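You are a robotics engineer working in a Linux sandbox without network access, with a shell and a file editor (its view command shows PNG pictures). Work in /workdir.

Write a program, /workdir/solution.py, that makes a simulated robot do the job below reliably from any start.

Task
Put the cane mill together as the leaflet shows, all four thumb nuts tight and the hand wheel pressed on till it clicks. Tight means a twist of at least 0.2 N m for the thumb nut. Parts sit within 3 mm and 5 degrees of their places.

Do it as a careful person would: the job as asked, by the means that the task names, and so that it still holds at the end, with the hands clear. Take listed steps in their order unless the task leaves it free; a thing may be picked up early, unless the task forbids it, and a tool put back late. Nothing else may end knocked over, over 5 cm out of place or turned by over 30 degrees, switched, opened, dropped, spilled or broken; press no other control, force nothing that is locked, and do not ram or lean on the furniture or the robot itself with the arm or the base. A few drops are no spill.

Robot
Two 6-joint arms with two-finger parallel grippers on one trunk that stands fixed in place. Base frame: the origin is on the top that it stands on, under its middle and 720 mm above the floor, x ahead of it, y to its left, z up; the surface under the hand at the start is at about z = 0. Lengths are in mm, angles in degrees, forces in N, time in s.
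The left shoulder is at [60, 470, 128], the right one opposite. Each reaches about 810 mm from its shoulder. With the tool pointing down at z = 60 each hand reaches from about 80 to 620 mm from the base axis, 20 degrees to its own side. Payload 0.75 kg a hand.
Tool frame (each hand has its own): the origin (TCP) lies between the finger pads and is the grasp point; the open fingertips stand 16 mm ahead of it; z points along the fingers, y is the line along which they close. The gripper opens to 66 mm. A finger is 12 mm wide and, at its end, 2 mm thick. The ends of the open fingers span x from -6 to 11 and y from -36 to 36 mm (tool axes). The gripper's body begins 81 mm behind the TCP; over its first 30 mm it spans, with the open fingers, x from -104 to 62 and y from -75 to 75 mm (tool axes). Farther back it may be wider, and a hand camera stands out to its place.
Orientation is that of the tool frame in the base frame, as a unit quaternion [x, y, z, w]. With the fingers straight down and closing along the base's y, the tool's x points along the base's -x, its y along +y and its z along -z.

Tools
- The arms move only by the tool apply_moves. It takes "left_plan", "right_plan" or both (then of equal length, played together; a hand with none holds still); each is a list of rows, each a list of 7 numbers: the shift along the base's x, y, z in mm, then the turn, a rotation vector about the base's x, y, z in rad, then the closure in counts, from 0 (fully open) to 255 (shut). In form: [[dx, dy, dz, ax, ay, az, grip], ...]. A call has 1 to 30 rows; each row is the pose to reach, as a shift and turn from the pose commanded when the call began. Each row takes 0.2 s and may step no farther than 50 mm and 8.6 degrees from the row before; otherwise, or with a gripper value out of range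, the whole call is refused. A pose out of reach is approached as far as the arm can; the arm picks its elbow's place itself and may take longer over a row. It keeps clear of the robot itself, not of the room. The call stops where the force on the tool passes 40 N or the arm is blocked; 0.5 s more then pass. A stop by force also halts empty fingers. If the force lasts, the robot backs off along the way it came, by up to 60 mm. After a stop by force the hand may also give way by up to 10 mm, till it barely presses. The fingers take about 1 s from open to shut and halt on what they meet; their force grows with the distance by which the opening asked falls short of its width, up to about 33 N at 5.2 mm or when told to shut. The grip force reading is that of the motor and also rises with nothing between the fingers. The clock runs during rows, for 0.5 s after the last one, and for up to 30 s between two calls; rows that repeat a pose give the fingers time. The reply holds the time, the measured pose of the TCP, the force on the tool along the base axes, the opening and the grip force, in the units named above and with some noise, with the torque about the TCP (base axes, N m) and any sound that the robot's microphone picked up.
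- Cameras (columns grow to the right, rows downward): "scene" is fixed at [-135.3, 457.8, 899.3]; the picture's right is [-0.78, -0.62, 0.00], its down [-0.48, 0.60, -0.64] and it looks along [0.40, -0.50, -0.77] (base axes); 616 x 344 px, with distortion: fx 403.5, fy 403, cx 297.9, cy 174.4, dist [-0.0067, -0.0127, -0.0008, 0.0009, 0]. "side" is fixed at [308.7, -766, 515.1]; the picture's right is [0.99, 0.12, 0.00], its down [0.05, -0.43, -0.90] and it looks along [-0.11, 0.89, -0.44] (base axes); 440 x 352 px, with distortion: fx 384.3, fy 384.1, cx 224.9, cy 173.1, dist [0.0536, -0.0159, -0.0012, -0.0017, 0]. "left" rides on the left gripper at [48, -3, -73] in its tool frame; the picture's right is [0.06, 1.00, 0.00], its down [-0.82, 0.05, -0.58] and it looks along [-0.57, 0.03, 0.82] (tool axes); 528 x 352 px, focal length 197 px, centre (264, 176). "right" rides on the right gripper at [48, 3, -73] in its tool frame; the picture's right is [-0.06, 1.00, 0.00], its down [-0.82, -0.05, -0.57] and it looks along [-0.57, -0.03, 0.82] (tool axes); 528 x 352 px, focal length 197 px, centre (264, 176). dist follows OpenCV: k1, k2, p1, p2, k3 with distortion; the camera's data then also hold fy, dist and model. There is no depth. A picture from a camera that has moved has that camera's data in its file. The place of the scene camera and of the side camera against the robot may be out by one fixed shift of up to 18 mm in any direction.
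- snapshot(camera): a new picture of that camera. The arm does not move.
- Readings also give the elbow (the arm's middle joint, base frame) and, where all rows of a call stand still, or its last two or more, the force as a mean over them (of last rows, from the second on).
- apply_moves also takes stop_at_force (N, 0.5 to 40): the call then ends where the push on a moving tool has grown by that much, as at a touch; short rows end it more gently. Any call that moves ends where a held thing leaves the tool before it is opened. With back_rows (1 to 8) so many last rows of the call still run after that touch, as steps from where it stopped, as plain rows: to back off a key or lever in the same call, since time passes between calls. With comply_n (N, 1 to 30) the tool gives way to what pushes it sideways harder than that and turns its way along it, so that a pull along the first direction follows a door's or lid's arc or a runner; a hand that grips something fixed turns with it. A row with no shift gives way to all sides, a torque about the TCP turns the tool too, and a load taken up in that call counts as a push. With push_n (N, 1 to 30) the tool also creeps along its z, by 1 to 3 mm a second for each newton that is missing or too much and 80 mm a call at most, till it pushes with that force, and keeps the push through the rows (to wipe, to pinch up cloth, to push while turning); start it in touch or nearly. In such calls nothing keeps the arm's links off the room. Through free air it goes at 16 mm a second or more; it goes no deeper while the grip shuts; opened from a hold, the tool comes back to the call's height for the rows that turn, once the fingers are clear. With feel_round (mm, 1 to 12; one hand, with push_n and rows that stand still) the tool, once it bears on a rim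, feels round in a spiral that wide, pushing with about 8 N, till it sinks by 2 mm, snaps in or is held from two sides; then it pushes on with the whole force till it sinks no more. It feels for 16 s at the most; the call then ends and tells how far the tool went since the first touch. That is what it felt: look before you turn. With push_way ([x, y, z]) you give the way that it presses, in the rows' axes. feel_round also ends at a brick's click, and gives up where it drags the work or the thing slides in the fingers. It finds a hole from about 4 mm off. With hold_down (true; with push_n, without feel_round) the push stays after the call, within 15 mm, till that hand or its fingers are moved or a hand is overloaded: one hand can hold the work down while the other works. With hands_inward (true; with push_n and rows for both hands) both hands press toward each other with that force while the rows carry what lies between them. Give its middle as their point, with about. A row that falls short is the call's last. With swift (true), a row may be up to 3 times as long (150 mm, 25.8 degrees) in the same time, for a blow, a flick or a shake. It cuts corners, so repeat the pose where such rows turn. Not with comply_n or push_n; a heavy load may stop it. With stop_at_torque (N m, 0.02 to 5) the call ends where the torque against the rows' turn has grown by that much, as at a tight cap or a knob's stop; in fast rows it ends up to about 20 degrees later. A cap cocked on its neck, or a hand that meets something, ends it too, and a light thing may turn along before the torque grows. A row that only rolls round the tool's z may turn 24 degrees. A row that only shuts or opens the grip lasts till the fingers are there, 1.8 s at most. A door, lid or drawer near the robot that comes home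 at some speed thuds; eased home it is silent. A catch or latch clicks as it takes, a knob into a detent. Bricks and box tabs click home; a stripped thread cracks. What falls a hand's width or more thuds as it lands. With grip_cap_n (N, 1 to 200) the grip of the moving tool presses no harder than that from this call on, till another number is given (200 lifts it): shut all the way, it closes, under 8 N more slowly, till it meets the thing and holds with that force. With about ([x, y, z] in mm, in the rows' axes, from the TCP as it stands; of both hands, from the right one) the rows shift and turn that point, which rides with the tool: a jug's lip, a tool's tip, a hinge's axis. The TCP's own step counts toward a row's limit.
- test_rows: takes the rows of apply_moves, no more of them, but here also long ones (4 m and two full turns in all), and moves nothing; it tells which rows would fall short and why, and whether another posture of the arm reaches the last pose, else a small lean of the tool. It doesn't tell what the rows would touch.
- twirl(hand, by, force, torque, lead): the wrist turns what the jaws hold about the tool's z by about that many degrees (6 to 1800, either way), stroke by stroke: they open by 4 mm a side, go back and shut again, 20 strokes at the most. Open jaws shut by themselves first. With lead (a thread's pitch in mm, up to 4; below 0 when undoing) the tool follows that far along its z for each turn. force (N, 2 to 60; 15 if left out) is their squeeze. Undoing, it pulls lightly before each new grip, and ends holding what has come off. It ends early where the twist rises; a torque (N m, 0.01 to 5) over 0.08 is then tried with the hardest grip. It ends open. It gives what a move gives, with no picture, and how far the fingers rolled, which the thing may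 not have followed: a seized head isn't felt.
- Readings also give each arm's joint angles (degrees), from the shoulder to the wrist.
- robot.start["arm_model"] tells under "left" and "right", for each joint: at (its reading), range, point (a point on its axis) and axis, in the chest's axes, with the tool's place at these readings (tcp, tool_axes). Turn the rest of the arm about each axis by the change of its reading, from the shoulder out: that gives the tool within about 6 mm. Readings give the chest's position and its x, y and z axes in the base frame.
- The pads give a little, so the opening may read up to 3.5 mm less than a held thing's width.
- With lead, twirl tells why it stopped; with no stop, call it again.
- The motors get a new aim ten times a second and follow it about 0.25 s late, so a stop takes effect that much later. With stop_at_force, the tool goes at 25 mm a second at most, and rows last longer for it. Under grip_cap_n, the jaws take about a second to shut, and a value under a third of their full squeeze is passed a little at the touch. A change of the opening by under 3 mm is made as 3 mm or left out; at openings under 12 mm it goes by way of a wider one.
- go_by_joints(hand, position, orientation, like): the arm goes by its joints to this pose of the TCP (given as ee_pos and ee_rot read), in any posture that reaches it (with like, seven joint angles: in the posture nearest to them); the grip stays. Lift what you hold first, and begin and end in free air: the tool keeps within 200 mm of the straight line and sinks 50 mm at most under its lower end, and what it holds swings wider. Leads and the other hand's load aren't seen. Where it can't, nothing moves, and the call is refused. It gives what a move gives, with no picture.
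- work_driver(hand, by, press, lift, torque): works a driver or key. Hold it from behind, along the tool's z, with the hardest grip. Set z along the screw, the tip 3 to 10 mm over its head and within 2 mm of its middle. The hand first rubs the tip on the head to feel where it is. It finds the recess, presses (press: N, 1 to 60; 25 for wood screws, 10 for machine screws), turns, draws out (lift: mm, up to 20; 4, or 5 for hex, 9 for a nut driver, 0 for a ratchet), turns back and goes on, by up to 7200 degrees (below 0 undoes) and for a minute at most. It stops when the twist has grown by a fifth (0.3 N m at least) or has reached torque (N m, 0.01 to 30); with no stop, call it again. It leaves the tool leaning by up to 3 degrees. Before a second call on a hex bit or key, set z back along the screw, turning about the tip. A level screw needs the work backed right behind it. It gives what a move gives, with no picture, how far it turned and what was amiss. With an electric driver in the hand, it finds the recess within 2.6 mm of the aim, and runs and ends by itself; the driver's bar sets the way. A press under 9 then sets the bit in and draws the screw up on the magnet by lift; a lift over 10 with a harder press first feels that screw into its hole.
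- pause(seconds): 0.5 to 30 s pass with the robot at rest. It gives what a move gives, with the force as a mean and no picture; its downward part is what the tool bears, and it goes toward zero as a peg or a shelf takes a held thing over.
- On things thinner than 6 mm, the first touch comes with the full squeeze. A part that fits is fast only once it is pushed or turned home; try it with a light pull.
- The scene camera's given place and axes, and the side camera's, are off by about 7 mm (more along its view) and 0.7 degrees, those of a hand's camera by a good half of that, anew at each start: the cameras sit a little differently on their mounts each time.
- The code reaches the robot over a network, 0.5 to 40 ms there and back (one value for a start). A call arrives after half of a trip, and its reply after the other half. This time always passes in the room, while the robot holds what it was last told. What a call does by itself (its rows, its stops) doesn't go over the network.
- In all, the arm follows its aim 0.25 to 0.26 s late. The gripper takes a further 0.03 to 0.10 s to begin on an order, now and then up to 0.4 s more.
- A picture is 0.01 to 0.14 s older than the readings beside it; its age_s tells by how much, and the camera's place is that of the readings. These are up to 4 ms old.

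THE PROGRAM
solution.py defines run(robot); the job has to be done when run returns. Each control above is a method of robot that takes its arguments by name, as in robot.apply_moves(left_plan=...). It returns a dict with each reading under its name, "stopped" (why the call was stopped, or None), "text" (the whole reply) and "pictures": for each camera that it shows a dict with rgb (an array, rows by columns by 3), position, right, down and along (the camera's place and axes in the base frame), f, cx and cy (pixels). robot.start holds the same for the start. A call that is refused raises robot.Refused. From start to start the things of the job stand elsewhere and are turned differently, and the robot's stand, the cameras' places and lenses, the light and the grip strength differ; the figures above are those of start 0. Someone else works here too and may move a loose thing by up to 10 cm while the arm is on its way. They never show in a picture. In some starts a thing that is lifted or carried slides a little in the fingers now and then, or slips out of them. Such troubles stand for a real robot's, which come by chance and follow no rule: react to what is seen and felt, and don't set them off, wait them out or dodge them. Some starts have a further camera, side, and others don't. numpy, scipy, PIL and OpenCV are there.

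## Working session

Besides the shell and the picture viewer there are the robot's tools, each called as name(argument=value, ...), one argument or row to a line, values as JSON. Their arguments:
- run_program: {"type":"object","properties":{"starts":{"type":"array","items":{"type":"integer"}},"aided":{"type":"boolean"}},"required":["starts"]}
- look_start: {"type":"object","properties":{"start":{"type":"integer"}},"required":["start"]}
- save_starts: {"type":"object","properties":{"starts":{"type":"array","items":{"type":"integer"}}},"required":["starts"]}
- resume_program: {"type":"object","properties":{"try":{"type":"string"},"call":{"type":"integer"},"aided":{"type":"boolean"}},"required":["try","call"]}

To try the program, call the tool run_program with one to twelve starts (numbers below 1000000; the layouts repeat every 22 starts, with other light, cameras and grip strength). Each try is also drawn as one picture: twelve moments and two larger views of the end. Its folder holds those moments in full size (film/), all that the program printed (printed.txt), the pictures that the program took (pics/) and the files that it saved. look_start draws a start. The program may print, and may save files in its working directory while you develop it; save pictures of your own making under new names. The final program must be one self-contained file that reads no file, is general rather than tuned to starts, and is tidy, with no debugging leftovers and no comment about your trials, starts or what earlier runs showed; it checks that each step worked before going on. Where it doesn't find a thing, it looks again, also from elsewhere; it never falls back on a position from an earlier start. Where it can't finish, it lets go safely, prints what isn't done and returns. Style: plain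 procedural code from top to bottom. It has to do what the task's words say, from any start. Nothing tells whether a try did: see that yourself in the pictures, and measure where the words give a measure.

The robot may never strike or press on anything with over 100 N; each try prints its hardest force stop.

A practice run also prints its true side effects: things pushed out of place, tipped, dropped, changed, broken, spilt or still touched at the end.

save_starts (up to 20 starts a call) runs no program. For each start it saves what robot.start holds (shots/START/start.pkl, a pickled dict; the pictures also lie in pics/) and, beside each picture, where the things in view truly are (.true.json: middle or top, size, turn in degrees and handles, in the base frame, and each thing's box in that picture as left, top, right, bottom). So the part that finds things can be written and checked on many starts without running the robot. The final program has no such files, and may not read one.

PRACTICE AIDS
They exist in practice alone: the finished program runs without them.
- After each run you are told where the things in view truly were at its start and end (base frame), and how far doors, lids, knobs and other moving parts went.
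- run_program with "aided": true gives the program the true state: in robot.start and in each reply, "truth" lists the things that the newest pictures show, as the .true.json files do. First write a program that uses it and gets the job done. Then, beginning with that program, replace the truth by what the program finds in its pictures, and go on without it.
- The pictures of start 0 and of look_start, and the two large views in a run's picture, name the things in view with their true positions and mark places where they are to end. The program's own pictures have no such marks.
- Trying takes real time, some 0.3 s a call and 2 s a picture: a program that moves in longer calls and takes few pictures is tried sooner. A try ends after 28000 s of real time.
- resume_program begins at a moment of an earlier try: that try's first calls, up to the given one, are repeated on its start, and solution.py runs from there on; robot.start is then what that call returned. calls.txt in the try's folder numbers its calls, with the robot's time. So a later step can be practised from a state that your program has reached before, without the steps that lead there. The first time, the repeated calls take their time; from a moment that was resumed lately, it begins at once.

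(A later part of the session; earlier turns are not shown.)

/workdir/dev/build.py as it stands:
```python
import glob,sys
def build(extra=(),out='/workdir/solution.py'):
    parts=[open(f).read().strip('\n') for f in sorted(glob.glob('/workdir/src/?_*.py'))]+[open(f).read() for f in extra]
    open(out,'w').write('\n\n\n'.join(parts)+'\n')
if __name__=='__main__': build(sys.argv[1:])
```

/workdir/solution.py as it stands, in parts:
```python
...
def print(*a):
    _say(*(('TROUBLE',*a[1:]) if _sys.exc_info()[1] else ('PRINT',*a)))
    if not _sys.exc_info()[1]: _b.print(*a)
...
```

View /workdir/runs/058_start118/film.png

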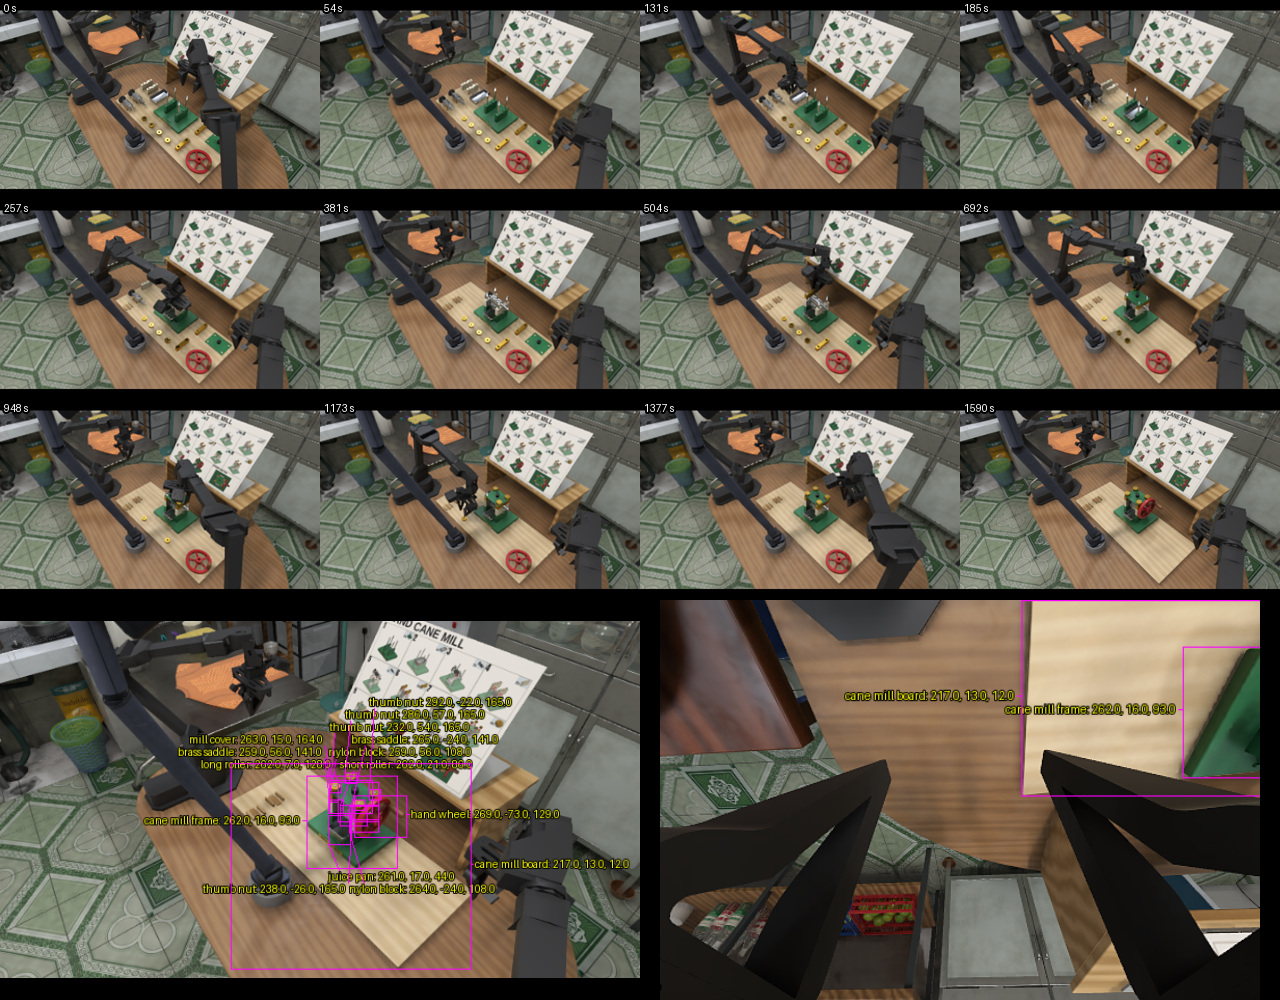

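run_program(
  starts=[37,128,129,130,131,132,133,134,135,136],
)

```text
start 37: the program ran to its end; ended at 1529 s after 1074 calls; force stops 0; side effects: none; picture: runs/059_start37/film.png
truly, at the start (base frame, mm): cane mill frame middle [264.0, -13.0, 93.0], turned -86.0 degrees; short roller middle [95.0, 204.0, 35.0], turned 4.0 degrees; long roller middle [169.0, 207.0, 35.0], turned 4.0 degrees; juice pan middle [284.0, 149.0, 24.0], turned -86.0 degrees; nylon block middle [280.0, 279.0, 33.0], turned -86.0 degrees; brass saddle middle [304.0, -162.0, 24.0], turned -86.0 degrees; nylon block middle [284.0, 224.0, 33.0], turned -86.0 degrees; brass saddle middle [170.0, -171.0, 24.0], turned -86.0 degrees; mill cover middle [314.0, -265.0, 23.0], turned -86.0 degrees; thumb nut middle [117.0, 68.0, 20.0], turned -86.0 degrees; thumb nut middle [121.0, 8.0, 20.0], turned -86.0 degrees; thumb nut middle [125.0, -52.0, 20.0], turned -86.0 degrees; thumb nut middle [129.0, -112.0, 20.0], turned -86.0 degrees; hand wheel middle [172.0, -276.0, 41.0], turned -86.0 degrees; cane mill leaflet middle [489.0, 33.0, 333.0], turned -91.0 degrees; cane mill board middle [220.0, -15.0, 12.0], turned -86.0 degrees
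truly, at the end (base frame, mm): cane mill frame middle [264.0, -12.0, 93.0], turned -86.0 degrees; short roller middle [264.0, -7.0, 86.0], turned 4.0 degrees; long roller middle [264.0, -21.0, 128.0], turned 4.0 degrees; juice pan middle [264.0, -12.0, 44.0], turned -86.0 degrees; nylon block middle [261.0, 28.0, 108.0], turned -86.0 degrees; brass saddle middle [261.0, 28.0, 141.0], turned 94.0 degrees; nylon block middle [266.0, -53.0, 108.0], turned 94.0 degrees; brass saddle middle [267.0, -53.0, 141.0], turned 94.0 degrees; mill cover middle [264.0, -13.0, 164.0], turned 93.0 degrees; thumb nut middle [235.0, 26.0, 165.0], turned 19.0 degrees; thumb nut middle [289.0, 29.0, 165.0], turned 105.0 degrees; thumb nut middle [240.0, -54.0, 165.0], turned -20.0 degrees; thumb nut middle [294.0, -51.0, 165.0], turned 46.0 degrees; hand wheel middle [270.0, -101.0, 127.0], turned 4.0 degrees; cane mill board middle [219.0, -15.0, 12.0], turned -86.0 degrees
The mill is put together.

start 128: the program ran to its end; ended at 1589 s after 1131 calls; force stops 0; side effects: none; picture: runs/059_start128/film.png
truly, at the start (base frame, mm): cane mill frame middle [269.0, -30.0, 93.0], turned -88.0 degrees; short roller middle [109.0, 193.0, 35.0], turned 1.0 degrees; long roller middle [183.0, 194.0, 35.0], turned 1.0 degrees; juice pan middle [295.0, 131.0, 24.0], turned -88.0 degrees; nylon block middle [296.0, 261.0, 33.0], turned -88.0 degrees; brass saddle middle [303.0, -181.0, 24.0], turned -88.0 degrees; nylon block middle [298.0, 206.0, 33.0], turned -88.0 degrees; brass saddle middle [168.0, -184.0, 24.0], turned -88.0 degrees; mill cover middle [309.0, -284.0, 23.0], turned -88.0 degrees; thumb nut middle [125.0, 56.0, 20.0], turned -88.0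 degrees; thumb nut middle [126.0, -4.0, 20.0], turned -88.0 degrees; thumb nut middle [128.0, -63.0, 20.0], turned -88.0 degrees; thumb nut middle [129.0, -123.0, 20.0], turned -88.0 degrees; hand wheel middle [166.0, -289.0, 41.0], turned -88.0 degrees; cane mill leaflet middle [502.0, 15.0, 333.0], turned -87.0 degrees; cane mill board middle [224.0, -31.0, 12.0], turned -88.0 degrees
truly, at the end (base frame, mm): cane mill frame middle [269.0, -30.0, 93.0], turned -89.0 degrees; short roller middle [269.0, -25.0, 86.0], turned 1.0 degrees; long roller middle [269.0, -39.0, 128.0], turned 1.0 degrees; juice pan middle [268.0, -29.0, 44.0], turned -88.0 degrees; nylon block middle [267.0, 11.0, 108.0], turned -89.0 degrees; brass saddle middle [267.0, 11.0, 141.0], turned -89.0 degrees; nylon block middle [270.0, -70.0, 108.0], turned 91.0 degrees; brass saddle middle [269.0, -71.0, 141.0], turned 91.0 degrees; mill cover middle [269.0, -31.0, 164.0], turned 91.0 degrees; thumb nut middle [241.0, 9.0, 165.0], turned 11.0 degrees; thumb nut middle [295.0, 11.0, 165.0], turned 7.0 degrees; thumb nut middle [243.0, -70.0, 165.0], turned 166.0 degrees; thumb nut middle [297.0, -69.0, 165.0], turned 89.0 degrees; hand wheel middle [269.0, -119.0, 127.0], turned -179.0 degrees; cane mill board middle [224.0, -31.0, 12.0], turned -89.0 degrees
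The mill is put together.

start 129: the program ran to its end; ended at 1501 s after 1054 calls; force stops 0; side effects: none; picture: runs/059_start129/film.png
truly, at the start (base frame, mm): cane mill frame middle [255.0, -12.0, 93.0], turned -93.0 degrees; short roller middle [111.0, 222.0, 35.0], turned -3.0 degrees; long roller middle [185.0, 217.0, 35.0], turned -3.0 degrees; juice pan middle [292.0, 146.0, 24.0], turned -93.0 degrees; nylon block middle [303.0, 276.0, 33.0], turned -93.0 degrees; brass saddle middle [277.0, -165.0, 24.0], turned -93.0 degrees; nylon block middle [301.0, 221.0, 33.0], turned -93.0 degrees; brass saddle middle [142.0, -159.0, 24.0], turned -93.0 degrees; mill cover middle [275.0, -268.0, 23.0], turned -93.0 degrees; thumb nut middle [117.0, 85.0, 20.0], turned -93.0 degrees; thumb nut middle [114.0, 25.0, 20.0], turned -93.0 degrees; thumb nut middle [111.0, -35.0, 20.0], turned -93.0 degrees; thumb nut middle [108.0, -95.0, 20.0], turned -93.0 degrees; hand wheel middle [132.0, -263.0, 41.0], turned -93.0 degrees; cane mill leaflet middle [511.0, 28.0, 333.0], turned -90.0 degrees; cane mill board middle [210.0, -10.0, 12.0], turned -93.0 degrees
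truly, at the end (base frame, mm): cane mill frame middle [255.0, -12.0, 93.0], turned -93.0 degrees; short roller middle [255.0, -6.0, 86.0], turned -3.0 degrees; long roller middle [255.0, -20.0, 128.0], turned -3.0 degrees; juice pan middle [254.0, -12.0, 44.0], turned -93.0 degrees; nylon block middle [257.0, 29.0, 108.0], turned -93.0 degrees; brass saddle middle [257.0, 28.0, 141.0], turned 89.0 degrees; nylon block middle [253.0, -53.0, 108.0], turned 87.0 degrees; brass saddle middle [253.0, -52.0, 141.0], turned 88.0 degrees; mill cover middle [256.0, -13.0, 164.0], turned 87.0 degrees; thumb nut middle [229.0, 29.0, 165.0], turned 10.0 degrees; thumb nut middle [283.0, 27.0, 165.0], turned -88.0 degrees; thumb nut middle [226.0, -51.0, 165.0], turned -122.0 degrees; thumb nut middle [280.0, -53.0, 165.0], turned 17.0 degrees; hand wheel middle [252.0, -100.0, 128.0], turned -3.0 degrees; cane mill board middle [210.0, -10.0, 12.0], turned -93.0 degrees
The mill is put together.

start 130: the program ran to its end; ended at 1552 s after 1158 calls; force stops 0; side effects: none; picture: runs/059_start130/film.png
truly, at the start (base frame, mm): cane mill frame middle [270.0, -34.0, 93.0], turned -88.0 degrees; short roller middle [107.0, 186.0, 35.0], turned 2.0 degrees; long roller middle [181.0, 188.0, 35.0], turned 2.0 degrees; juice pan middle [294.0, 127.0, 24.0], turned -88.0 degrees; nylon block middle [293.0, 257.0, 33.0], turned -88.0 degrees; brass saddle middle [306.0, -185.0, 24.0], turned -88.0 degrees; nylon block middle [296.0, 202.0, 33.0], turned -88.0 degrees; brass saddle middle [171.0, -190.0, 24.0], turned -88.0 degrees; mill cover middle [313.0, -288.0, 23.0], turned -88.0 degrees; thumb nut middle [125.0, 50.0, 20.0], turned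 -88.0 degrees; thumb nut middle [127.0, -10.0, 20.0], turned -88.0 degrees; thumb nut middle [129.0, -70.0, 20.0], turned -88.0 degrees; thumb nut middle [132.0, -130.0, 20.0], turned -88.0 degrees; hand wheel middle [170.0, -295.0, 41.0], turned -88.0 degrees; cane mill leaflet middle [502.0, -10.0, 333.0], turned -91.0 degrees; cane mill board middle [225.0, -36.0, 12.0], turned -88.0 degrees
truly, at the end (base frame, mm): cane mill frame middle [270.0, -34.0, 93.0], turned -88.0 degrees; short roller middle [270.0, -29.0, 86.0], turned 2.0 degrees; long roller middle [270.0, -43.0, 128.0], turned 2.0 degrees; juice pan middle [270.0, -33.0, 44.0], turned -89.0 degrees; nylon block middle [269.0, 6.0, 108.0], turned -88.0 degrees; brass saddle middle [268.0, 6.0, 141.0], turned -88.0 degrees; nylon block middle [271.0, -75.0, 108.0], turned -88.0 degrees; brass saddle middle [271.0, -75.0, 141.0], turned 92.0 degrees; mill cover middle [270.0, -35.0, 164.0], turned 92.0 degrees; thumb nut middle [241.0, 5.0, 165.0], turned -26.0 degrees; thumb nut middle [295.0, 7.0, 165.0], turned 97.0 degrees; thumb nut middle [244.0, -75.0, 165.0], turned -91.0 degrees; thumb nut middle [298.0, -73.0, 165.0], turned 16.0 degrees; hand wheel middle [271.0, -124.0, 128.0], turned -178.0 degrees; cane mill board middle [225.0, -36.0, 12.0], turned -88.0 degrees
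The mill is put together.

start 131: the program ran to its end; ended at 1473 s after 1077 calls; force stops 0; side effects: none; picture: runs/059_start131/film.png
truly, at the start (base frame, mm): cane mill frame middle [250.0, 50.0, 93.0], turned -88.0 degrees; short roller middle [90.0, 273.0, 35.0], turned 2.0 degrees; long roller middle [164.0, 274.0, 35.0], turned 2.0 degrees; juice pan middle [276.0, 211.0, 24.0], turned -88.0 degrees; nylon block middle [277.0, 341.0, 33.0], turned -88.0 degrees; brass saddle middle [285.0, -101.0, 24.0], turned -88.0 degrees; nylon block middle [279.0, 286.0, 33.0], turned -88.0 degrees; brass saddle middle [150.0, -104.0, 24.0], turned -88.0 degrees; mill cover middle [291.0, -204.0, 23.0], turned -88.0 degrees; thumb nut middle [106.0, 136.0, 20.0], turned -88.0 degrees; thumb nut middle [108.0, 77.0, 20.0], turned -88.0 degrees; thumb nut middle [109.0, 17.0, 20.0], turned -88.0 degrees; thumb nut middle [111.0, -43.0, 20.0], turned -88.0 degrees; hand wheel middle [148.0, -209.0, 41.0], turned -88.0 degrees
truly, at the end (base frame, mm): cane mill frame middle [250.0, 51.0, 93.0], turned -88.0 degrees; short roller middle [250.0, 57.0, 86.0], turned 2.0 degrees; long roller middle [250.0, 42.0, 128.0], turned 1.0 degrees; juice pan middle [250.0, 51.0, 44.0], turned -89.0 degrees; nylon block middle [249.0, 91.0, 108.0], turned -89.0 degrees; brass saddle middle [249.0, 90.0, 141.0], turned -88.0 degrees; nylon block middle [251.0, 11.0, 108.0], turned -89.0 degrees; brass saddle middle [251.0, 10.0, 141.0], turned 92.0 degrees; mill cover middle [250.0, 50.0, 164.0], turned -88.0 degrees; thumb nut middle [222.0, 90.0, 165.0], turned -59.0 degrees; thumb nut middle [276.0, 91.0, 165.0], turned -63.0 degrees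; thumb nut middle [225.0, 10.0, 165.0], turned -144.0 degrees; thumb nut middle [279.0, 11.0, 165.0], turned 150.0 degrees; hand wheel middle [252.0, -39.0, 127.0], turned 1.0 degrees; cane mill board middle [206.0, 49.0, 12.0], turned -88.0 degrees
The mill is put together.

start 132: the program ran to its end; ended at 1530 s after 1100 calls; force stops 0; side effects: none; picture: runs/059_start132/film.png
truly, at the start (base frame, mm): cane mill frame middle [266.0, -3.0, 93.0], turned -94.0 degrees; short roller middle [127.0, 234.0, 35.0], turned -4.0 degrees; long roller middle [201.0, 227.0, 35.0], turned -4.0 degrees; juice pan middle [307.0, 155.0, 24.0], turned -94.0 degrees; nylon block middle [321.0, 284.0, 33.0], turned -94.0 degrees; brass saddle middle [286.0, -157.0, 24.0], turned -94.0 degrees; nylon block middle [317.0, 229.0, 33.0], turned -94.0 degrees; brass saddle middle [152.0, -148.0, 24.0], turned -94.0 degrees; mill cover middle [283.0, -260.0, 23.0], turned -94.0 degrees; thumb nut middle [131.0, 96.0, 20.0], turned -94.0 degrees; thumb nut middle [127.0, 36.0, 20.0], turned -94.0 degrees; thumb nut middle [123.0, -24.0, 20.0], turned -94.0 degrees; thumb nut middle [119.0, -84.0, 20.0], turned -94.0 degrees; hand wheel middle [140.0, -252.0, 41.0], turned -94.0 degrees; cane mill leaflet middle [497.0, 23.0, 333.0], turned -88.0 degrees; cane mill board middle [222.0, 0.0, 12.0], turned -94.0 degrees
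truly, at the end (base frame, mm): cane mill frame middle [266.0, -3.0, 93.0], turned -94.0 degrees; short roller middle [267.0, 2.0, 86.0], turned -4.0 degrees; long roller middle [266.0, -12.0, 128.0], turned -4.0 degrees; juice pan middle [266.0, -2.0, 44.0], turned -94.0 degrees; nylon block middle [269.0, 37.0, 108.0], turned -94.0 degrees; brass saddle middle [269.0, 37.0, 141.0], turned -94.0 degrees; nylon block middle [264.0, -42.0, 108.0], turned -94.0 degrees; brass saddle middle [264.0, -43.0, 141.0], turned -93.0 degrees; mill cover middle [266.0, -3.0, 164.0], turned 86.0 degrees; thumb nut middle [242.0, 39.0, 165.0], turned -88.0 degrees; thumb nut middle [296.0, 35.0, 165.0], turned 7.0 degrees; thumb nut middle [237.0, -41.0, 165.0], turned -36.0 degrees; thumb nut middle [291.0, -45.0, 165.0], turned 30.0 degrees; hand wheel middle [262.0, -92.0, 128.0], turned -4.0 degrees; cane mill board middle [222.0, 0.0, 12.0], turned -94.0 degrees
The mill is put together.

start 133: the program ran to its end; ended at 1453 s after 1054 calls; force stops 0; side effects: none; picture: runs/059_start133/film.png
truly, at the start (base frame, mm): cane mill frame middle [254.0, -5.0, 93.0], turned -88.0 degrees; short roller middle [92.0, 217.0, 35.0], turned 2.0 degrees; long roller middle [166.0, 218.0, 35.0], turned 2.0 degrees; juice pan middle [279.0, 156.0, 24.0], turned -88.0 degrees; nylon block middle [279.0, 286.0, 33.0], turned -88.0 degrees; brass saddle middle [289.0, -156.0, 24.0], turned -88.0 degrees; nylon block middle [281.0, 231.0, 33.0], turned -88.0 degrees; brass saddle middle [154.0, -160.0, 24.0], turned -88.0 degrees; mill cover middle [295.0, -259.0, 23.0], turned -88.0 degrees; thumb nut middle [109.0, 80.0, 20.0], turned -88.0 degrees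; thumb nut middle [111.0, 20.0, 20.0], turned -88.0 degrees; thumb nut middle [113.0, -39.0, 20.0], turned -88.0 degrees; thumb nut middle [115.0, -99.0, 20.0], turned -88.0 degrees; hand wheel middle [152.0, -265.0, 41.0], turned -88.0 degrees; cane mill leaflet middle [509.0, 0.0, 333.0], turned -92.0 degrees; cane mill board middle [209.0, -6.0, 12.0], turned -88.0 degrees
truly, at the end (base frame, mm): cane mill frame middle [254.0, -5.0, 93.0], turned -88.0 degrees; short roller middle [253.0, 1.0, 86.0], turned 2.0 degrees; long roller middle [253.0, -14.0, 128.0], turned 2.0 degrees; juice pan middle [254.0, -4.0, 44.0], turned -88.0 degrees; nylon block middle [252.0, 35.0, 108.0], turned -88.0 degrees; brass saddle middle [252.0, 34.0, 141.0], turned 91.0 degrees; nylon block middle [254.0, -46.0, 108.0], turned 92.0 degrees; brass saddle middle [254.0, -46.0, 141.0], turned -88.0 degrees; mill cover middle [254.0, -5.0, 164.0], turned -88.0 degrees; thumb nut middle [225.0, 34.0, 165.0], turned 4.0 degrees; thumb nut middle [279.0, 36.0, 165.0], turned 24.0 degrees; thumb nut middle [228.0, -46.0, 165.0], turned -132.0 degrees; thumb nut middle [282.0, -44.0, 165.0], turned 39.0 degrees; hand wheel middle [255.0, -95.0, 129.0], turned -178.0 degrees; cane mill board middle [209.0, -7.0, 12.0], turned -88.0 degrees
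The mill is put together.

start 134: the program ran to its end; ended at 1442 s after 1049 calls; force stops 0; side effects: none; picture: runs/059_start134/film.png
truly, at the start (base frame, mm): cane mill frame middle [265.0, 26.0, 93.0], turned -93.0 degrees; short roller middle [121.0, 260.0, 35.0], turned -3.0 degrees; long roller middle [195.0, 256.0, 35.0], turned -3.0 degrees; juice pan middle [302.0, 185.0, 24.0], turned -93.0 degrees; nylon block middle [313.0, 314.0, 33.0], turned -93.0 degrees; brass saddle middle [287.0, -127.0, 24.0], turned -93.0 degrees; nylon block middle [311.0, 259.0, 33.0], turned -93.0 degrees; brass saddle middle [152.0, -121.0, 24.0], turned -93.0 degrees; mill cover middle [285.0, -230.0, 23.0], turned -93.0 degrees; thumb nut middle [127.0, 123.0, 20.0], turned -93.0 degrees; thumb nut middle [124.0, 63.0, 20.0], turned -93.0 degrees; thumb nut middle [121.0, 3.0, 20.0], turned -93.0 degrees; thumb nut middle [118.0, -57.0, 20.0], turned -93.0 degrees; hand wheel middle [142.0, -225.0, 41.0], turned -93.0 degrees; cane mill leaflet middle [510.0, 26.0, 333.0], turned -90.0 degrees
truly, at the end (base frame, mm): cane mill frame middle [264.0, 27.0, 93.0], turned -93.0 degrees; short roller middle [264.0, 32.0, 86.0], turned -3.0 degrees; long roller middle [263.0, 17.0, 128.0], turned -3.0 degrees; juice pan middle [263.0, 28.0, 44.0], turned -93.0 degrees; nylon block middle [266.0, 68.0, 108.0], turned -93.0 degrees; brass saddle middle [265.0, 68.0, 141.0], turned -93.0 degrees; nylon block middle [262.0, -12.0, 108.0], turned -93.0 degrees; brass saddle middle [261.0, -13.0, 141.0], turned 87.0 degrees; mill cover middle [264.0, 27.0, 164.0], turned -93.0 degrees; thumb nut middle [239.0, 68.0, 165.0], turned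 7.0 degrees; thumb nut middle [293.0, 66.0, 165.0], turned 74.0 degrees; thumb nut middle [235.0, -12.0, 165.0], turned 43.0 degrees; thumb nut middle [289.0, -14.0, 165.0], turned 174.0 degrees; hand wheel middle [261.0, -63.0, 128.0], turned -3.0 degrees; cane mill board middle [219.0, 29.0, 12.0], turned -93.0 degrees
The mill is put together.

start 135: the program ran to its end; ended at 1509 s after 1094 calls; force stops 0; side effects: none; picture: runs/059_start135/film.png
truly, at the start (base frame, mm): cane mill frame middle [260.0, 9.0, 93.0], turned -86.0 degrees; short roller middle [91.0, 225.0, 35.0], turned 4.0 degrees; long roller middle [165.0, 228.0, 35.0], turned 4.0 degrees; juice pan middle [279.0, 170.0, 24.0], turned -86.0 degrees; nylon block middle [275.0, 300.0, 33.0], turned -86.0 degrees; brass saddle middle [300.0, -141.0, 24.0], turned -86.0 degrees; nylon block middle [279.0, 246.0, 33.0], turned -86.0 degrees; brass saddle middle [165.0, -150.0, 24.0], turned -86.0 degrees; mill cover middle [310.0, -244.0, 23.0], turned -86.0 degrees; thumb nut middle [112.0, 89.0, 20.0], turned -86.0 degrees; thumb nut middle [116.0, 29.0, 20.0], turned -86.0 degrees; thumb nut middle [120.0, -31.0, 20.0], turned -86.0 degrees; thumb nut middle [124.0, -91.0, 20.0], turned -86.0 degrees; hand wheel middle [167.0, -255.0, 41.0], turned -86.0 degrees; cane mill leaflet middle [511.0, 37.0, 333.0], turned -90.0 degrees; cane mill board middle [215.0, 6.0, 12.0], turned -86.0 degrees
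truly, at the end (base frame, mm): cane mill frame middle [260.0, 9.0, 93.0], turned -86.0 degrees; short roller middle [259.0, 15.0, 86.0], turned 4.0 degrees; long roller middle [260.0, 0.0, 128.0], turned 4.0 degrees; juice pan middle [259.0, 8.0, 44.0], turned -86.0 degrees; nylon block middle [256.0, 50.0, 108.0], turned -86.0 degrees; brass saddle middle [257.0, 49.0, 141.0], turned 94.0 degrees; nylon block middle [262.0, -30.0, 108.0], turned -86.0 degrees; brass saddle middle [262.0, -30.0, 141.0], turned -86.0 degrees; mill cover middle [261.0, 8.0, 164.0], turned -86.0 degrees; thumb nut middle [230.0, 47.0, 165.0], turned 37.0 degrees; thumb nut middle [284.0, 51.0, 165.0], turned 31.0 degrees; thumb nut middle [235.0, -33.0, 165.0], turned -133.0 degrees; thumb nut middle [289.0, -29.0, 165.0], turned -141.0 degrees; hand wheel middle [266.0, -80.0, 127.0], turned 4.0 degrees; cane mill board middle [215.0, 6.0, 12.0], turned -86.0 degrees; cane mill leaflet middle [511.0, 37.0, 333.0], turned -90.0 degrees
The mill is put together.

start 136: the program ran to its end; ended at 1468 s after 1058 calls; force stops 0; side effects: none; picture: runs/059_start136/film.png
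truly, at the start (base frame, mm): cane mill frame middle [259.0, -30.0, 93.0], turned -89.0 degrees; short roller middle [100.0, 194.0, 35.0], turned 1.0 degrees; long roller middle [174.0, 194.0, 35.0], turned 1.0 degrees; juice pan middle [285.0, 130.0, 24.0], turned -89.0 degrees; nylon block middle [288.0, 261.0, 33.0], turned -89.0 degrees; brass saddle middle [292.0, -181.0, 24.0], turned -89.0 degrees; nylon block middle [289.0, 206.0, 33.0], turned -89.0 degrees; brass saddle middle [157.0, -184.0, 24.0], turned -89.0 degrees; mill cover middle [297.0, -284.0, 23.0], turned -89.0 degrees; thumb nut middle [115.0, 57.0, 20.0], turned -89.0 degrees; thumb nut middle [116.0, -3.0, 20.0], turned -89.0 degrees; thumb nut middle [118.0, -63.0, 20.0], turned -89.0 degrees; thumb nut middle [119.0, -123.0, 20.0], turned -89.0 degrees; hand wheel middle [154.0, -289.0, 41.0], turned -89.0 degrees; cane mill leaflet middle [496.0, 18.0, 333.0], turned -90.0 degrees; cane mill board middle [214.0, -31.0, 12.0], turned -89.0 degrees
truly, at the end (base frame, mm): cane mill frame middle [259.0, -30.0, 93.0], turned -89.0 degrees; short roller middle [259.0, -23.0, 86.0], turned 1.0 degrees; long roller middle [258.0, -38.0, 128.0], turned 1.0 degrees; juice pan middle [259.0, -31.0, 44.0], turned -89.0 degrees; nylon block middle [257.0, 10.0, 108.0], turned -89.0 degrees; brass saddle middle [258.0, 9.0, 141.0], turned 91.0 degrees; nylon block middle [259.0, -70.0, 108.0], turned 91.0 degrees; brass saddle middle [259.0, -71.0, 141.0], turned -89.0 degrees; mill cover middle [258.0, -31.0, 164.0], turned 91.0 degrees; thumb nut middle [231.0, 9.0, 165.0], turned -85.0 degrees; thumb nut middle [285.0, 10.0, 165.0], turned 105.0 degrees; thumb nut middle [233.0, -71.0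, 165.0], turned -170.0 degrees; thumb nut middle [287.0, -70.0, 165.0], turned 45.0 degrees; hand wheel middle [261.0, -119.0, 127.0], turned 1.0 degrees; cane mill board middle [214.0, -31.0, 12.0], turned -89.0 degrees
The mill is put together.
```

```bash
cd /workdir; cp -r src /tmp/src_v9; python3 dev/rep.py 059 | sed -E 's/[0-9]+ PLAN_SHIFTING[^;]*; //g' | cut -c1-330
```

```text
059_start128 1131 calls 1688s twist |3 38|30|48|14 44|38|17 28|38|43 wheel [ -1.1 -59.4 116.9]
    196 the block slipped out of the fingers; 212 FIND_AGAIN 52.5s block [295.2 263.2 12. ] [ 34.1 291.9 -0.2] t[0.1 0.1] y-0.1; 1092 wheel: snap; 1131 PRINT The mill is put together.
059_start129 1054 calls 1613s twist |33|30|4 38|36|32|27|40|52 wheel [ -0.3 -57.3 116.4]
    483 a pose is out of reach; 1014 wheel: snap; 1054 PRINT The mill is put together.
059_start130 1158 calls 1698s twist |22|31|28|17 42|20 30|30|36|36 wheel [ -0.5 -60. 117.7]
    316 the saddle doesn't sit right; 1116 wheel: snap; 1158 PRINT The mill is put together.
059_start131 1077 calls 1640s twist |22|29|30|32|30|10 24|44|27 wheel [ -1.1 -59.4 116.8]
    1040 wheel: snap; 1077 PRINT The mill is put together.
059_start132 1100 calls 1687s twist |28|30|31|42|25|32|21 40|40 wheel [ -1.4 -62.5 116.8]
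    1062 wheel: snap; 1100 PRINT The mill is put together.
059_start133 1054 calls 1528s twist |25|34|39|44|30|31|31|40 wheel [ -0. -61.1 116.7]
    1014 wheel: snap; 1054 PRINT The mill is put together.
059_start134 1049 calls 1627s twist |28|29|38|39|35|23|31|39 wheel [ -1.8 -62.5 116.3]
    1010 wheel: snap; 1049 PRINT The mill is put together.
059_start135 1094 calls 1715s twist |32|42|36|36|23|34|37|13 47 wheel [ -0.3 -60. 117.1]
    1055 wheel: snap; 1094 PRINT The mill is put together.
059_start136 1058 calls 1582s twist |18 41|33|40|37|43|38|43|41 wheel [ -1. -58.1 116.3]
    1018 wheel: snap; 1058 PRINT The mill is put together.
059_start37 1074 calls 1656s twist |35|31|34|20 37|34|31|46|45 wheel [ 0.1 -60.4 116.6]
    1036 wheel: snap; 1074 PRINT The mill is put together.
```

```bash
cd /workdir; cat src/a_geo.py src/b_kin.py src/d_belief.py
```

```text
"""Puts the hand cane mill together.

The hand cameras' pictures are matched with edge models of the parts. One Kalman filter turns the
matches into the places of the parts and the errors of the two arms. Grips and paths are chosen
against solid models, and each step is looked at before the next one begins.
Lengths are in mm; a pose is a 4 x 4 matrix; a step is a shift and a rotation vector.
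"""
import functools
import itertools
from types import SimpleNamespace

import cv2
import numpy as np
from scipy.spatial import ConvexHull
from scipy.spatial.transform import Rotation

# ---------------------------------------------------------------- poses

X, Y, Z = np.eye(3)


def turn(vector):
    return Rotation.from_rotvec(vector).as_matrix()


def pose(point=(0, 0, 0), rotation=np.eye(3)):
    out = np.eye(4)
    out[:3, :3], out[:3, 3] = rotation, point
    return out


def shift(x, y, z):
    return pose((x, y, z))


def spin(axis, degrees):
    return pose(rotation=turn(np.asarray(axis) * np.radians(degrees)))


def inverse(a):
    return pose(-a[:3, :3].T @ a[:3, 3], a[:3, :3].T)


def place(a, points):
    return np.asarray(points, float) @ a[:3, :3].T + a[:3, 3]


def unit(v):
    return v / np.maximum(np.linalg.norm(v, axis=-1, keepdims=True), 1e-9)


def nudge(a, step):
    """The pose a, shifted by step[:3] and turned about its own origin by step[3:]."""
    return pose(a[:3, 3] + step[:3], turn(step[3:]) @ a[:3, :3])


def gap(a, b):
    """The step that nudges pose a onto pose b."""
    return np.r_[b[:3, 3] - a[:3, 3], Rotation.from_matrix(b[:3, :3] @ a[:3, :3].T).as_rotvec()]


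def apart(a, b):
    """Distance and angle in degrees between two poses."""
    step = gap(a, b)
    return np.linalg.norm(step[:3]), np.degrees(np.linalg.norm(step[3:]))


def spread(mm, degrees):
    """The covariance of a step, from its standard deviations."""
    return np.diag(np.r_[np.ones(3) * mm, np.radians(np.ones(3) * degrees)] ** 2)


DOWN = spin(Y, 180)
# ---------------------------------------------------------------- the arms' geometry

HANDS = ("left", "right")
SIDE = {"left": 1, "right": -1}
SHOULDER = {"left": np.array([60.0, 470.0, 128.0]), "right": np.array([60.0, -470.0, 128.0])}
UPPER_ARM, FOREARM, HAND = np.array([59.55, 0.0, 300.0]), 300.0, 199.8
JOINT_AXES = (Z, Y, Y, Z, Y, Z)
JOINT_LIMITS = np.radians([76.9, 104, 178, 174, 125, 174])
JOINT_LINKS = (0 * Z, 0 * Z, UPPER_ARM, FOREARM * Z, 0 * Z, 0 * Z)


def chain(hand, joints):
    """The tool's pose, and the place and axis of each joint, for six joint angles in rad."""
    at, points, axes = pose(SHOULDER[hand]), [], []
    for link, axis, rotation in zip(JOINT_LINKS, JOINT_AXES, turn(np.array(JOINT_AXES) * joints[:, None])):
        at = at @ pose(link, rotation)
        points.append(at[:3, 3])
        axes.append(at[:3, :3] @ axis)
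    return at @ shift(0, 0, HAND), np.array(points), np.array(axes)


def joints_for(hand, tools):
    """Joint angles for one tool pose or an array of them, with the elbow up and the wrist bent forward."""
    wrist = tools[..., :3, 3] - HAND * tools[..., :3, 2] - SHOULDER[hand]
    upper, far = np.linalg.norm(UPPER_ARM), np.linalg.norm(wrist, axis=-1)
    bend = np.arccos(np.clip((far ** 2 - upper ** 2 - FOREARM ** 2) / (2 * upper * FOREARM), -1, 1))
    waist = np.arctan2(wrist[..., 1], wrist[..., 0])
    lean = np.arccos(wrist[..., 2] / far) - np.arctan2(FOREARM * np.sin(bend), upper + FOREARM * np.cos(bend))
    forearm = turn(np.outer(waist, Z)) @ turn(np.outer(lean + bend, Y))
    rest = forearm.reshape(tools[..., :3, :3].shape).swapaxes(-1, -2) @ tools[..., :3, :3]
    skew = np.arctan2(UPPER_ARM[0], UPPER_ARM[2])
    roll, pitch = np.arctan2(rest[..., 1, 2], rest[..., 0, 2]), np.arccos(np.clip(rest[..., 2, 2], -1, 1))
    spindle = np.arctan2(rest[..., 2, 1], -rest[..., 2, 0])
    return np.stack([waist, lean - skew, bend + skew, roll, pitch, spindle], axis=-1)


def strain(hand, joints):
    """A cost that grows as the joints near their limits, and is infinite beyond them."""
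    waist, _, elbow, roll, pitch, spindle = np.moveaxis(np.degrees(joints), -1, 0)
    margins = np.stack([(76.4 + SIDE[hand] * waist) / 7, (elbow - 33) / 20, (165 - elbow) / 15, (155 - abs(roll)) / 20,
                        (pitch - 15) / 20, (122 - pitch) / 8, (168 - abs(spindle)) / 25])
    return np.where(margins.min(axis=0) < 0, np.inf, 2 * (np.maximum(1 - margins, 0) ** 2).sum(axis=0))
# ---------------------------------------------------------------- what is known
# Each unknown has six places in the filter's covariance. An arm has four unknowns: the offsets of
# its joints, the set of its base, the seat of its camera, and a slack that fades as it moves.
# A thing has one: its pose on its parent, which is the room (None), the frame or an arm.

world = SimpleNamespace(robot=None, reply=None, arms={}, things=[], frame=None, board=None, views=[], fixtures=[],
                        heard="", covariance=np.zeros((0, 0)), chance=np.random.default_rng(0))
SLACK = spread(0.8, 0.15)
PINCH = np.array([3.3, 0, 10])


def add_unknown(covariance):
    size = len(world.covariance)
    world.covariance = np.pad(world.covariance, (0, 6))
    world.covariance[size:, size:] = covariance
    return slice(size, size + 6)


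def forget(slot, covariance):
    world.covariance[slot], world.covariance[:, slot] = 0, 0
    world.covariance[slot, slot] = covariance


def loosen(thing, covariance):
    world.covariance[thing.slot, thing.slot] += covariance


def need(condition, trouble):
    if not condition:
        raise RuntimeError(trouble)


def tool_reading(reply, hand):
    return pose(reply[hand + "_ee_pos"], Rotation.from_quat(reply[hand + "_ee_rot"]).as_matrix())


def camera_reading(picture):
    u, _, v = np.linalg.svd(np.column_stack([picture["right"], picture["down"], picture["along"]]))
    return pose(picture["position"], u @ v)


def add_arm(hand, start):
    reading = tool_reading(start, hand)
    world.arms[hand] = SimpleNamespace(
        hand=hand, reading=reading, opening=start[hand + "_gripper_width"], grip=0,
        aimed=reading[:3, :3], lead=np.zeros(6),
        offsets=np.zeros(6), offsets_slot=add_unknown(np.diag(np.radians([1.0, 1.5, 2.0, 3.0, 3.0, 3.0]) ** 2)),
        base=pose(SHOULDER[hand]), base_slot=add_unknown(spread(3.0, 0.5)),
        slack=np.zeros(6), slack_slot=add_unknown(SLACK),
        mount=inverse(reading) @ camera_reading(start["pictures"][hand]), mount_slot=add_unknown(spread(4.0, 0.5)))


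def add_thing(kind, at, covariance):
    thing = SimpleNamespace(kind=kind, shape=CLOSE_SHAPES[kind], parent=None, local=at, slot=add_unknown(covariance),
                            seen=None, lost=False)
    world.things.append(thing)
    return thing


def known_things():
    """The things that aren't lost, nor on a lost frame."""
    return [thing for thing in world.things if not thing.lost and not getattr(thing.parent, "lost", False)]


def is_arm(node):
    return hasattr(node, "hand")


def take_readings(reply):
    world.reply = reply
    for hand, arm in world.arms.items():
        reading = tool_reading(reply, hand)
        mm, degrees = apart(arm.reading, reading)
        kept = np.exp(-mm / 150 - degrees / 60)
        arm.reading, arm.opening, arm.slack = reading, reply[hand + "_gripper_width"], arm.slack * kept
        world.covariance[arm.slack_slot] *= kept
        world.covariance[:, arm.slack_slot] *= kept
        world.covariance[arm.slack_slot, arm.slack_slot] += (1 - kept ** 2) * SLACK


def true_chain(arm, joints):
    """As chain, with the arm's errors."""
    footing = arm.base @ pose(-SHOULDER[arm.hand])
    tool, points, axes = chain(arm.hand, joints + arm.offsets)
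    return nudge(footing @ tool, arm.slack), place(footing, points), axes @ footing[:3, :3].T


def joints_now(arm):
    return joints_for(arm.hand, arm.reading)


def joints_at(arm, tools):
    """The joint readings at which the tool truly has this pose, or each of these."""
    tools = np.array(tools)
    tools[..., :3, 3] -= arm.slack[:3]
    tools[..., :3, :3] = turn(-arm.slack[3:]) @ tools[..., :3, :3]
    return joints_for(arm.hand, pose(SHOULDER[arm.hand]) @ inverse(arm.base) @ tools) - arm.offsets


def reaches(arm, tool):
    """Whether the joints, within their limits, bring the tool about to that pose."""
    return apart(true_chain(arm, np.clip(joints_at(arm, tool), -JOINT_LIMITS, JOINT_LIMITS))[0], tool)[0] < 12


def where(node):
    """The true pose of a thing, or of an arm's tool."""
    if node is None:
        return np.eye(4)
    if is_arm(node):
        return true_chain(node, joints_now(node))[0]
    return where(node.parent) @ node.local


def attach(thing, parent, covariance):
    thing.local, thing.parent = inverse(where(parent)) @ where(thing), parent
    forget(thing.slot, covariance)


def lever(point, pivot, axes=np.eye(3)):
    """Carries a step about the pivot, given in these axes, over to the point."""
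    return np.block([[axes, np.cross(axes.T, point - pivot).T], [np.zeros((3, 3)), axes]])


def square_in_grip(thing, mm, degrees):
    """The pads hold a thing square and midway between them; it may slide and turn along them by about so much."""
    ideal = inverse(thing.grip.at)
    free = lever(ideal[:3, 3], PINCH)[:, [0, 2, 3, 4]] * [mm, mm, thing.grip.skew[1, 2], np.radians(degrees)]
    if thing.kind not in ("pan", "block", "saddle"):
        free = np.column_stack([free, np.r_[0, 0, 0, np.radians(degrees) * ideal[:3, 2]]])
    weights = np.array([1, 1, 1, 30, 30, 30])
    step = free @ np.linalg.lstsq(free * weights[:, None], gap(ideal, thing.local) * weights, rcond=None)[0]
    thing.local = nudge(ideal, step)
    tilt = lever(thing.local[:3, 3], PINCH)
    forget(thing.slot, free @ free.T + tilt @ spread(0.4, [0.3, 0.3, 0.7]) @ tilt.T)


def sway(node, point):
    """The step of a point that rides on the node, for a change in each unknown."""
    if node is None:
        return np.zeros((6, len(world.covariance)))
    if not is_arm(node):
        out = sway(node.parent, point)
        out[:, node.slot] = lever(point, where(node)[:3, 3], where(node.parent)[:3, :3])
        return out
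    out = sway(None, point)
    tool, points, axes = true_chain(node, joints_now(node))
    out[:, node.offsets_slot] = np.vstack([np.cross(axes, point - points).T, axes.T])
    out[:, node.base_slot] = lever(point, node.base[:3, 3])
    out[:, node.slack_slot] = lever(point, tool[:3, 3])
    return out


def sway_seen(arm, node):
    """As sway, for the node's origin and as the arm's camera sees it."""
    point, tool = where(node)[:3, 3], where(arm)
    out = sway(node, point) - sway(arm, point)
    out[:, arm.mount_slot] = -lever(point, (tool @ arm.mount)[:3, 3], tool[:3, :3])
    return out


def correct(change):
    for arm in world.arms.values():
        arm.offsets, arm.slack = arm.offsets + change[arm.offsets_slot], arm.slack + change[arm.slack_slot]
        arm.base, arm.mount = nudge(arm.base, change[arm.base_slot]), nudge(arm.mount, change[arm.mount_slot])
    for thing in world.things:
        thing.local = nudge(thing.local, change[thing.slot])


def fuse(arm, node, match):
    """Takes in that the arm's camera saw the node as the match tells."""
    in_camera, change = inverse(where(arm) @ arm.mount) @ match.unbiased, np.zeros(len(world.covariance))
    for _ in range(3):
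        effect = sway_seen(arm, node)
        missed = gap(where(node), where(arm) @ arm.mount @ in_camera) + effect @ change
        linked = world.covariance @ effect.T
        gain = linked @ np.linalg.solve(np.eye(6) + match.weight @ effect @ linked, match.weight)
        correct(gain @ missed - change)
        change = gain @ missed
    world.covariance -= gain @ linked.T
    world.covariance = (world.covariance + world.covariance.T) / 2
```

```bash
cd /workdir; python3 dev/build.py; python3 -m py_compile solution.py && rm -rf __pycache__; wc -l solution.py; awk 'length>120' solution.py | wc -l; grep -nE "open\(|pickle|truth|debug|TODO|trial|start [0-9]|import " solution.py; grep -n "print(" solution.py; python3 - <<'E'
import ast,re,collections
s=open('/workdir/solution.py').read(); t=ast.parse(s)
names=[n.name for n in t.body if isinstance(n,ast.FunctionDef)]+[x.id for n in t.body if isinstance(n,ast.Assign) for tt in n.targets for x in ast.walk(tt) if isinstance(x,ast.Name)]
print('used once only:',[n for n in set(names) if len(re.findall(r'\b'+n+r'\b',s))<2])
print('defined twice:',[n for n,c in collections.Counter(n.name for n in t.body if isinstance(n,ast.FunctionDef)).items() if c>1])
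E
python3 -m pyflakes solution.py 2>&1 | head; grep -nE "^\s*#" solution.py | grep -v -- "-----" | cut -c1-150
```

```text
2001 solution.py
0
8:import functools
9:import itertools
10:from types import SimpleNamespace
12:import cv2
13:import numpy as np
14:from scipy.spatial import ConvexHull
15:from scipy.spatial.transform import Rotation
1935:        print("Trouble:", str(trouble).split(";")[0])
2001:    print("Not done: " + ", ".join(undone) if undone else "The mill is put together.")
used once only: []
defined twice: []
python3.13: No module named pyflakes
121:# An edge point is a place, a tangent and a radius: with a radius, it is the flank of a rod
122:# about that place. A solid is convex. Round things have their axis along z.
303:# From close by, the pan also shows the inner edges of its rim and of its floor.
337:# Each unknown has six places in the filter's covariance. An arm has four unknowns: the offsets of
338:# its joints, the set of its base, the seat of its camera, and a slack that fades as it moves.
339:# A thing has one: its pose on its parent, which is the room (None), the frame or an arm.
688:# The ways in which each kind of thing is laid out, and those in which it may lie after a fall.
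1143:# How far a grip may be varied, as a step of the tool.
1193:# Grips that only serve to get a part out of a tight spot, or to right it.
1208:# The ways in which a part that has fallen over can be stood on the way to righting it.
1582:# A seat is a pose in the frame's axes. A part goes in against the direction out, over the last
1583:# entry mm; one that is let go drop mm short slides home by itself.
```

```bash
cd /workdir; cp solution.py /tmp/solution_v9.py; md5sum solution.py; cat src/e_vision.py src/f_look.py | grep -nE '"""|^def ' | cut -c1-140 | grep '"""'
```

```text
bfb22dfe2dc999c1c05038b67a85a153  solution.py
18:    """For each material, how much each pixel looks like it. The wood in the picture sets the scale."""
31:    """The pixels that these convex pieces cover, and a few more around them."""
41:    """For eight directions, how near each pixel is to an edge across that direction."""
59:    """Row and column indices for pixels, kept within the picture."""
65:    """For each set of pixels, how well it lies on edges with these normals."""
71:    """Which points are in the picture and behind neither the fingers nor one of the (shape, pose) blinds."""
82:    """The shape's visible edge points, in its own axes, and their edges' normals in the picture."""
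96:    """How far each point moves along its normal in the picture, for a step of the pose."""
104:    """Offsets and strengths of the picture's edges along each normal."""
118:    """Draws the shape onto the nearest edges, from a blur of that many pixels down to a sharp match."""
142:    """The best match of a shape that is near the expected pose, as near as the covariance tells."""
182:    """All that may hide the node from the arm's camera, as (shape, pose) pairs."""
189:    """How much of what shows of a thing at that pose has the thing's colour."""
203:    """The match of a thing in the view; its seen is None where too little shows to tell."""
216:    """As sight, for a thing that may have slid or turned; what is known of it is loosened only if that helps."""
233:    """Takes a picture and brings the places of all things in it up to date.
237:    """
265:    """The height of the table, the board or the frame's base under each point."""
274:    """How far a shape at that pose is clear of the floor under its middle."""
279:    """The shape turned that way, with its middle over the origin and its lowest point at the origin's height."""
284:    """The mean of the views' maps where they show the points; less where they only show them from afar."""
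296:    """The views that show a shape at that pose, the nearest and most complete first."""
303:    """Patches of floor, as arrays of spots, over which the views show the colour of this kind."""
321:    """Poses at which a thing of this kind would cover its colour and lie on edges, the best first."""
351:    """The best place for a thing of this kind that none of the known things takes, or None."""
375:    """The pose laid flat on the floor, on the side that is most nearly down. A roller stays as it is."""
```

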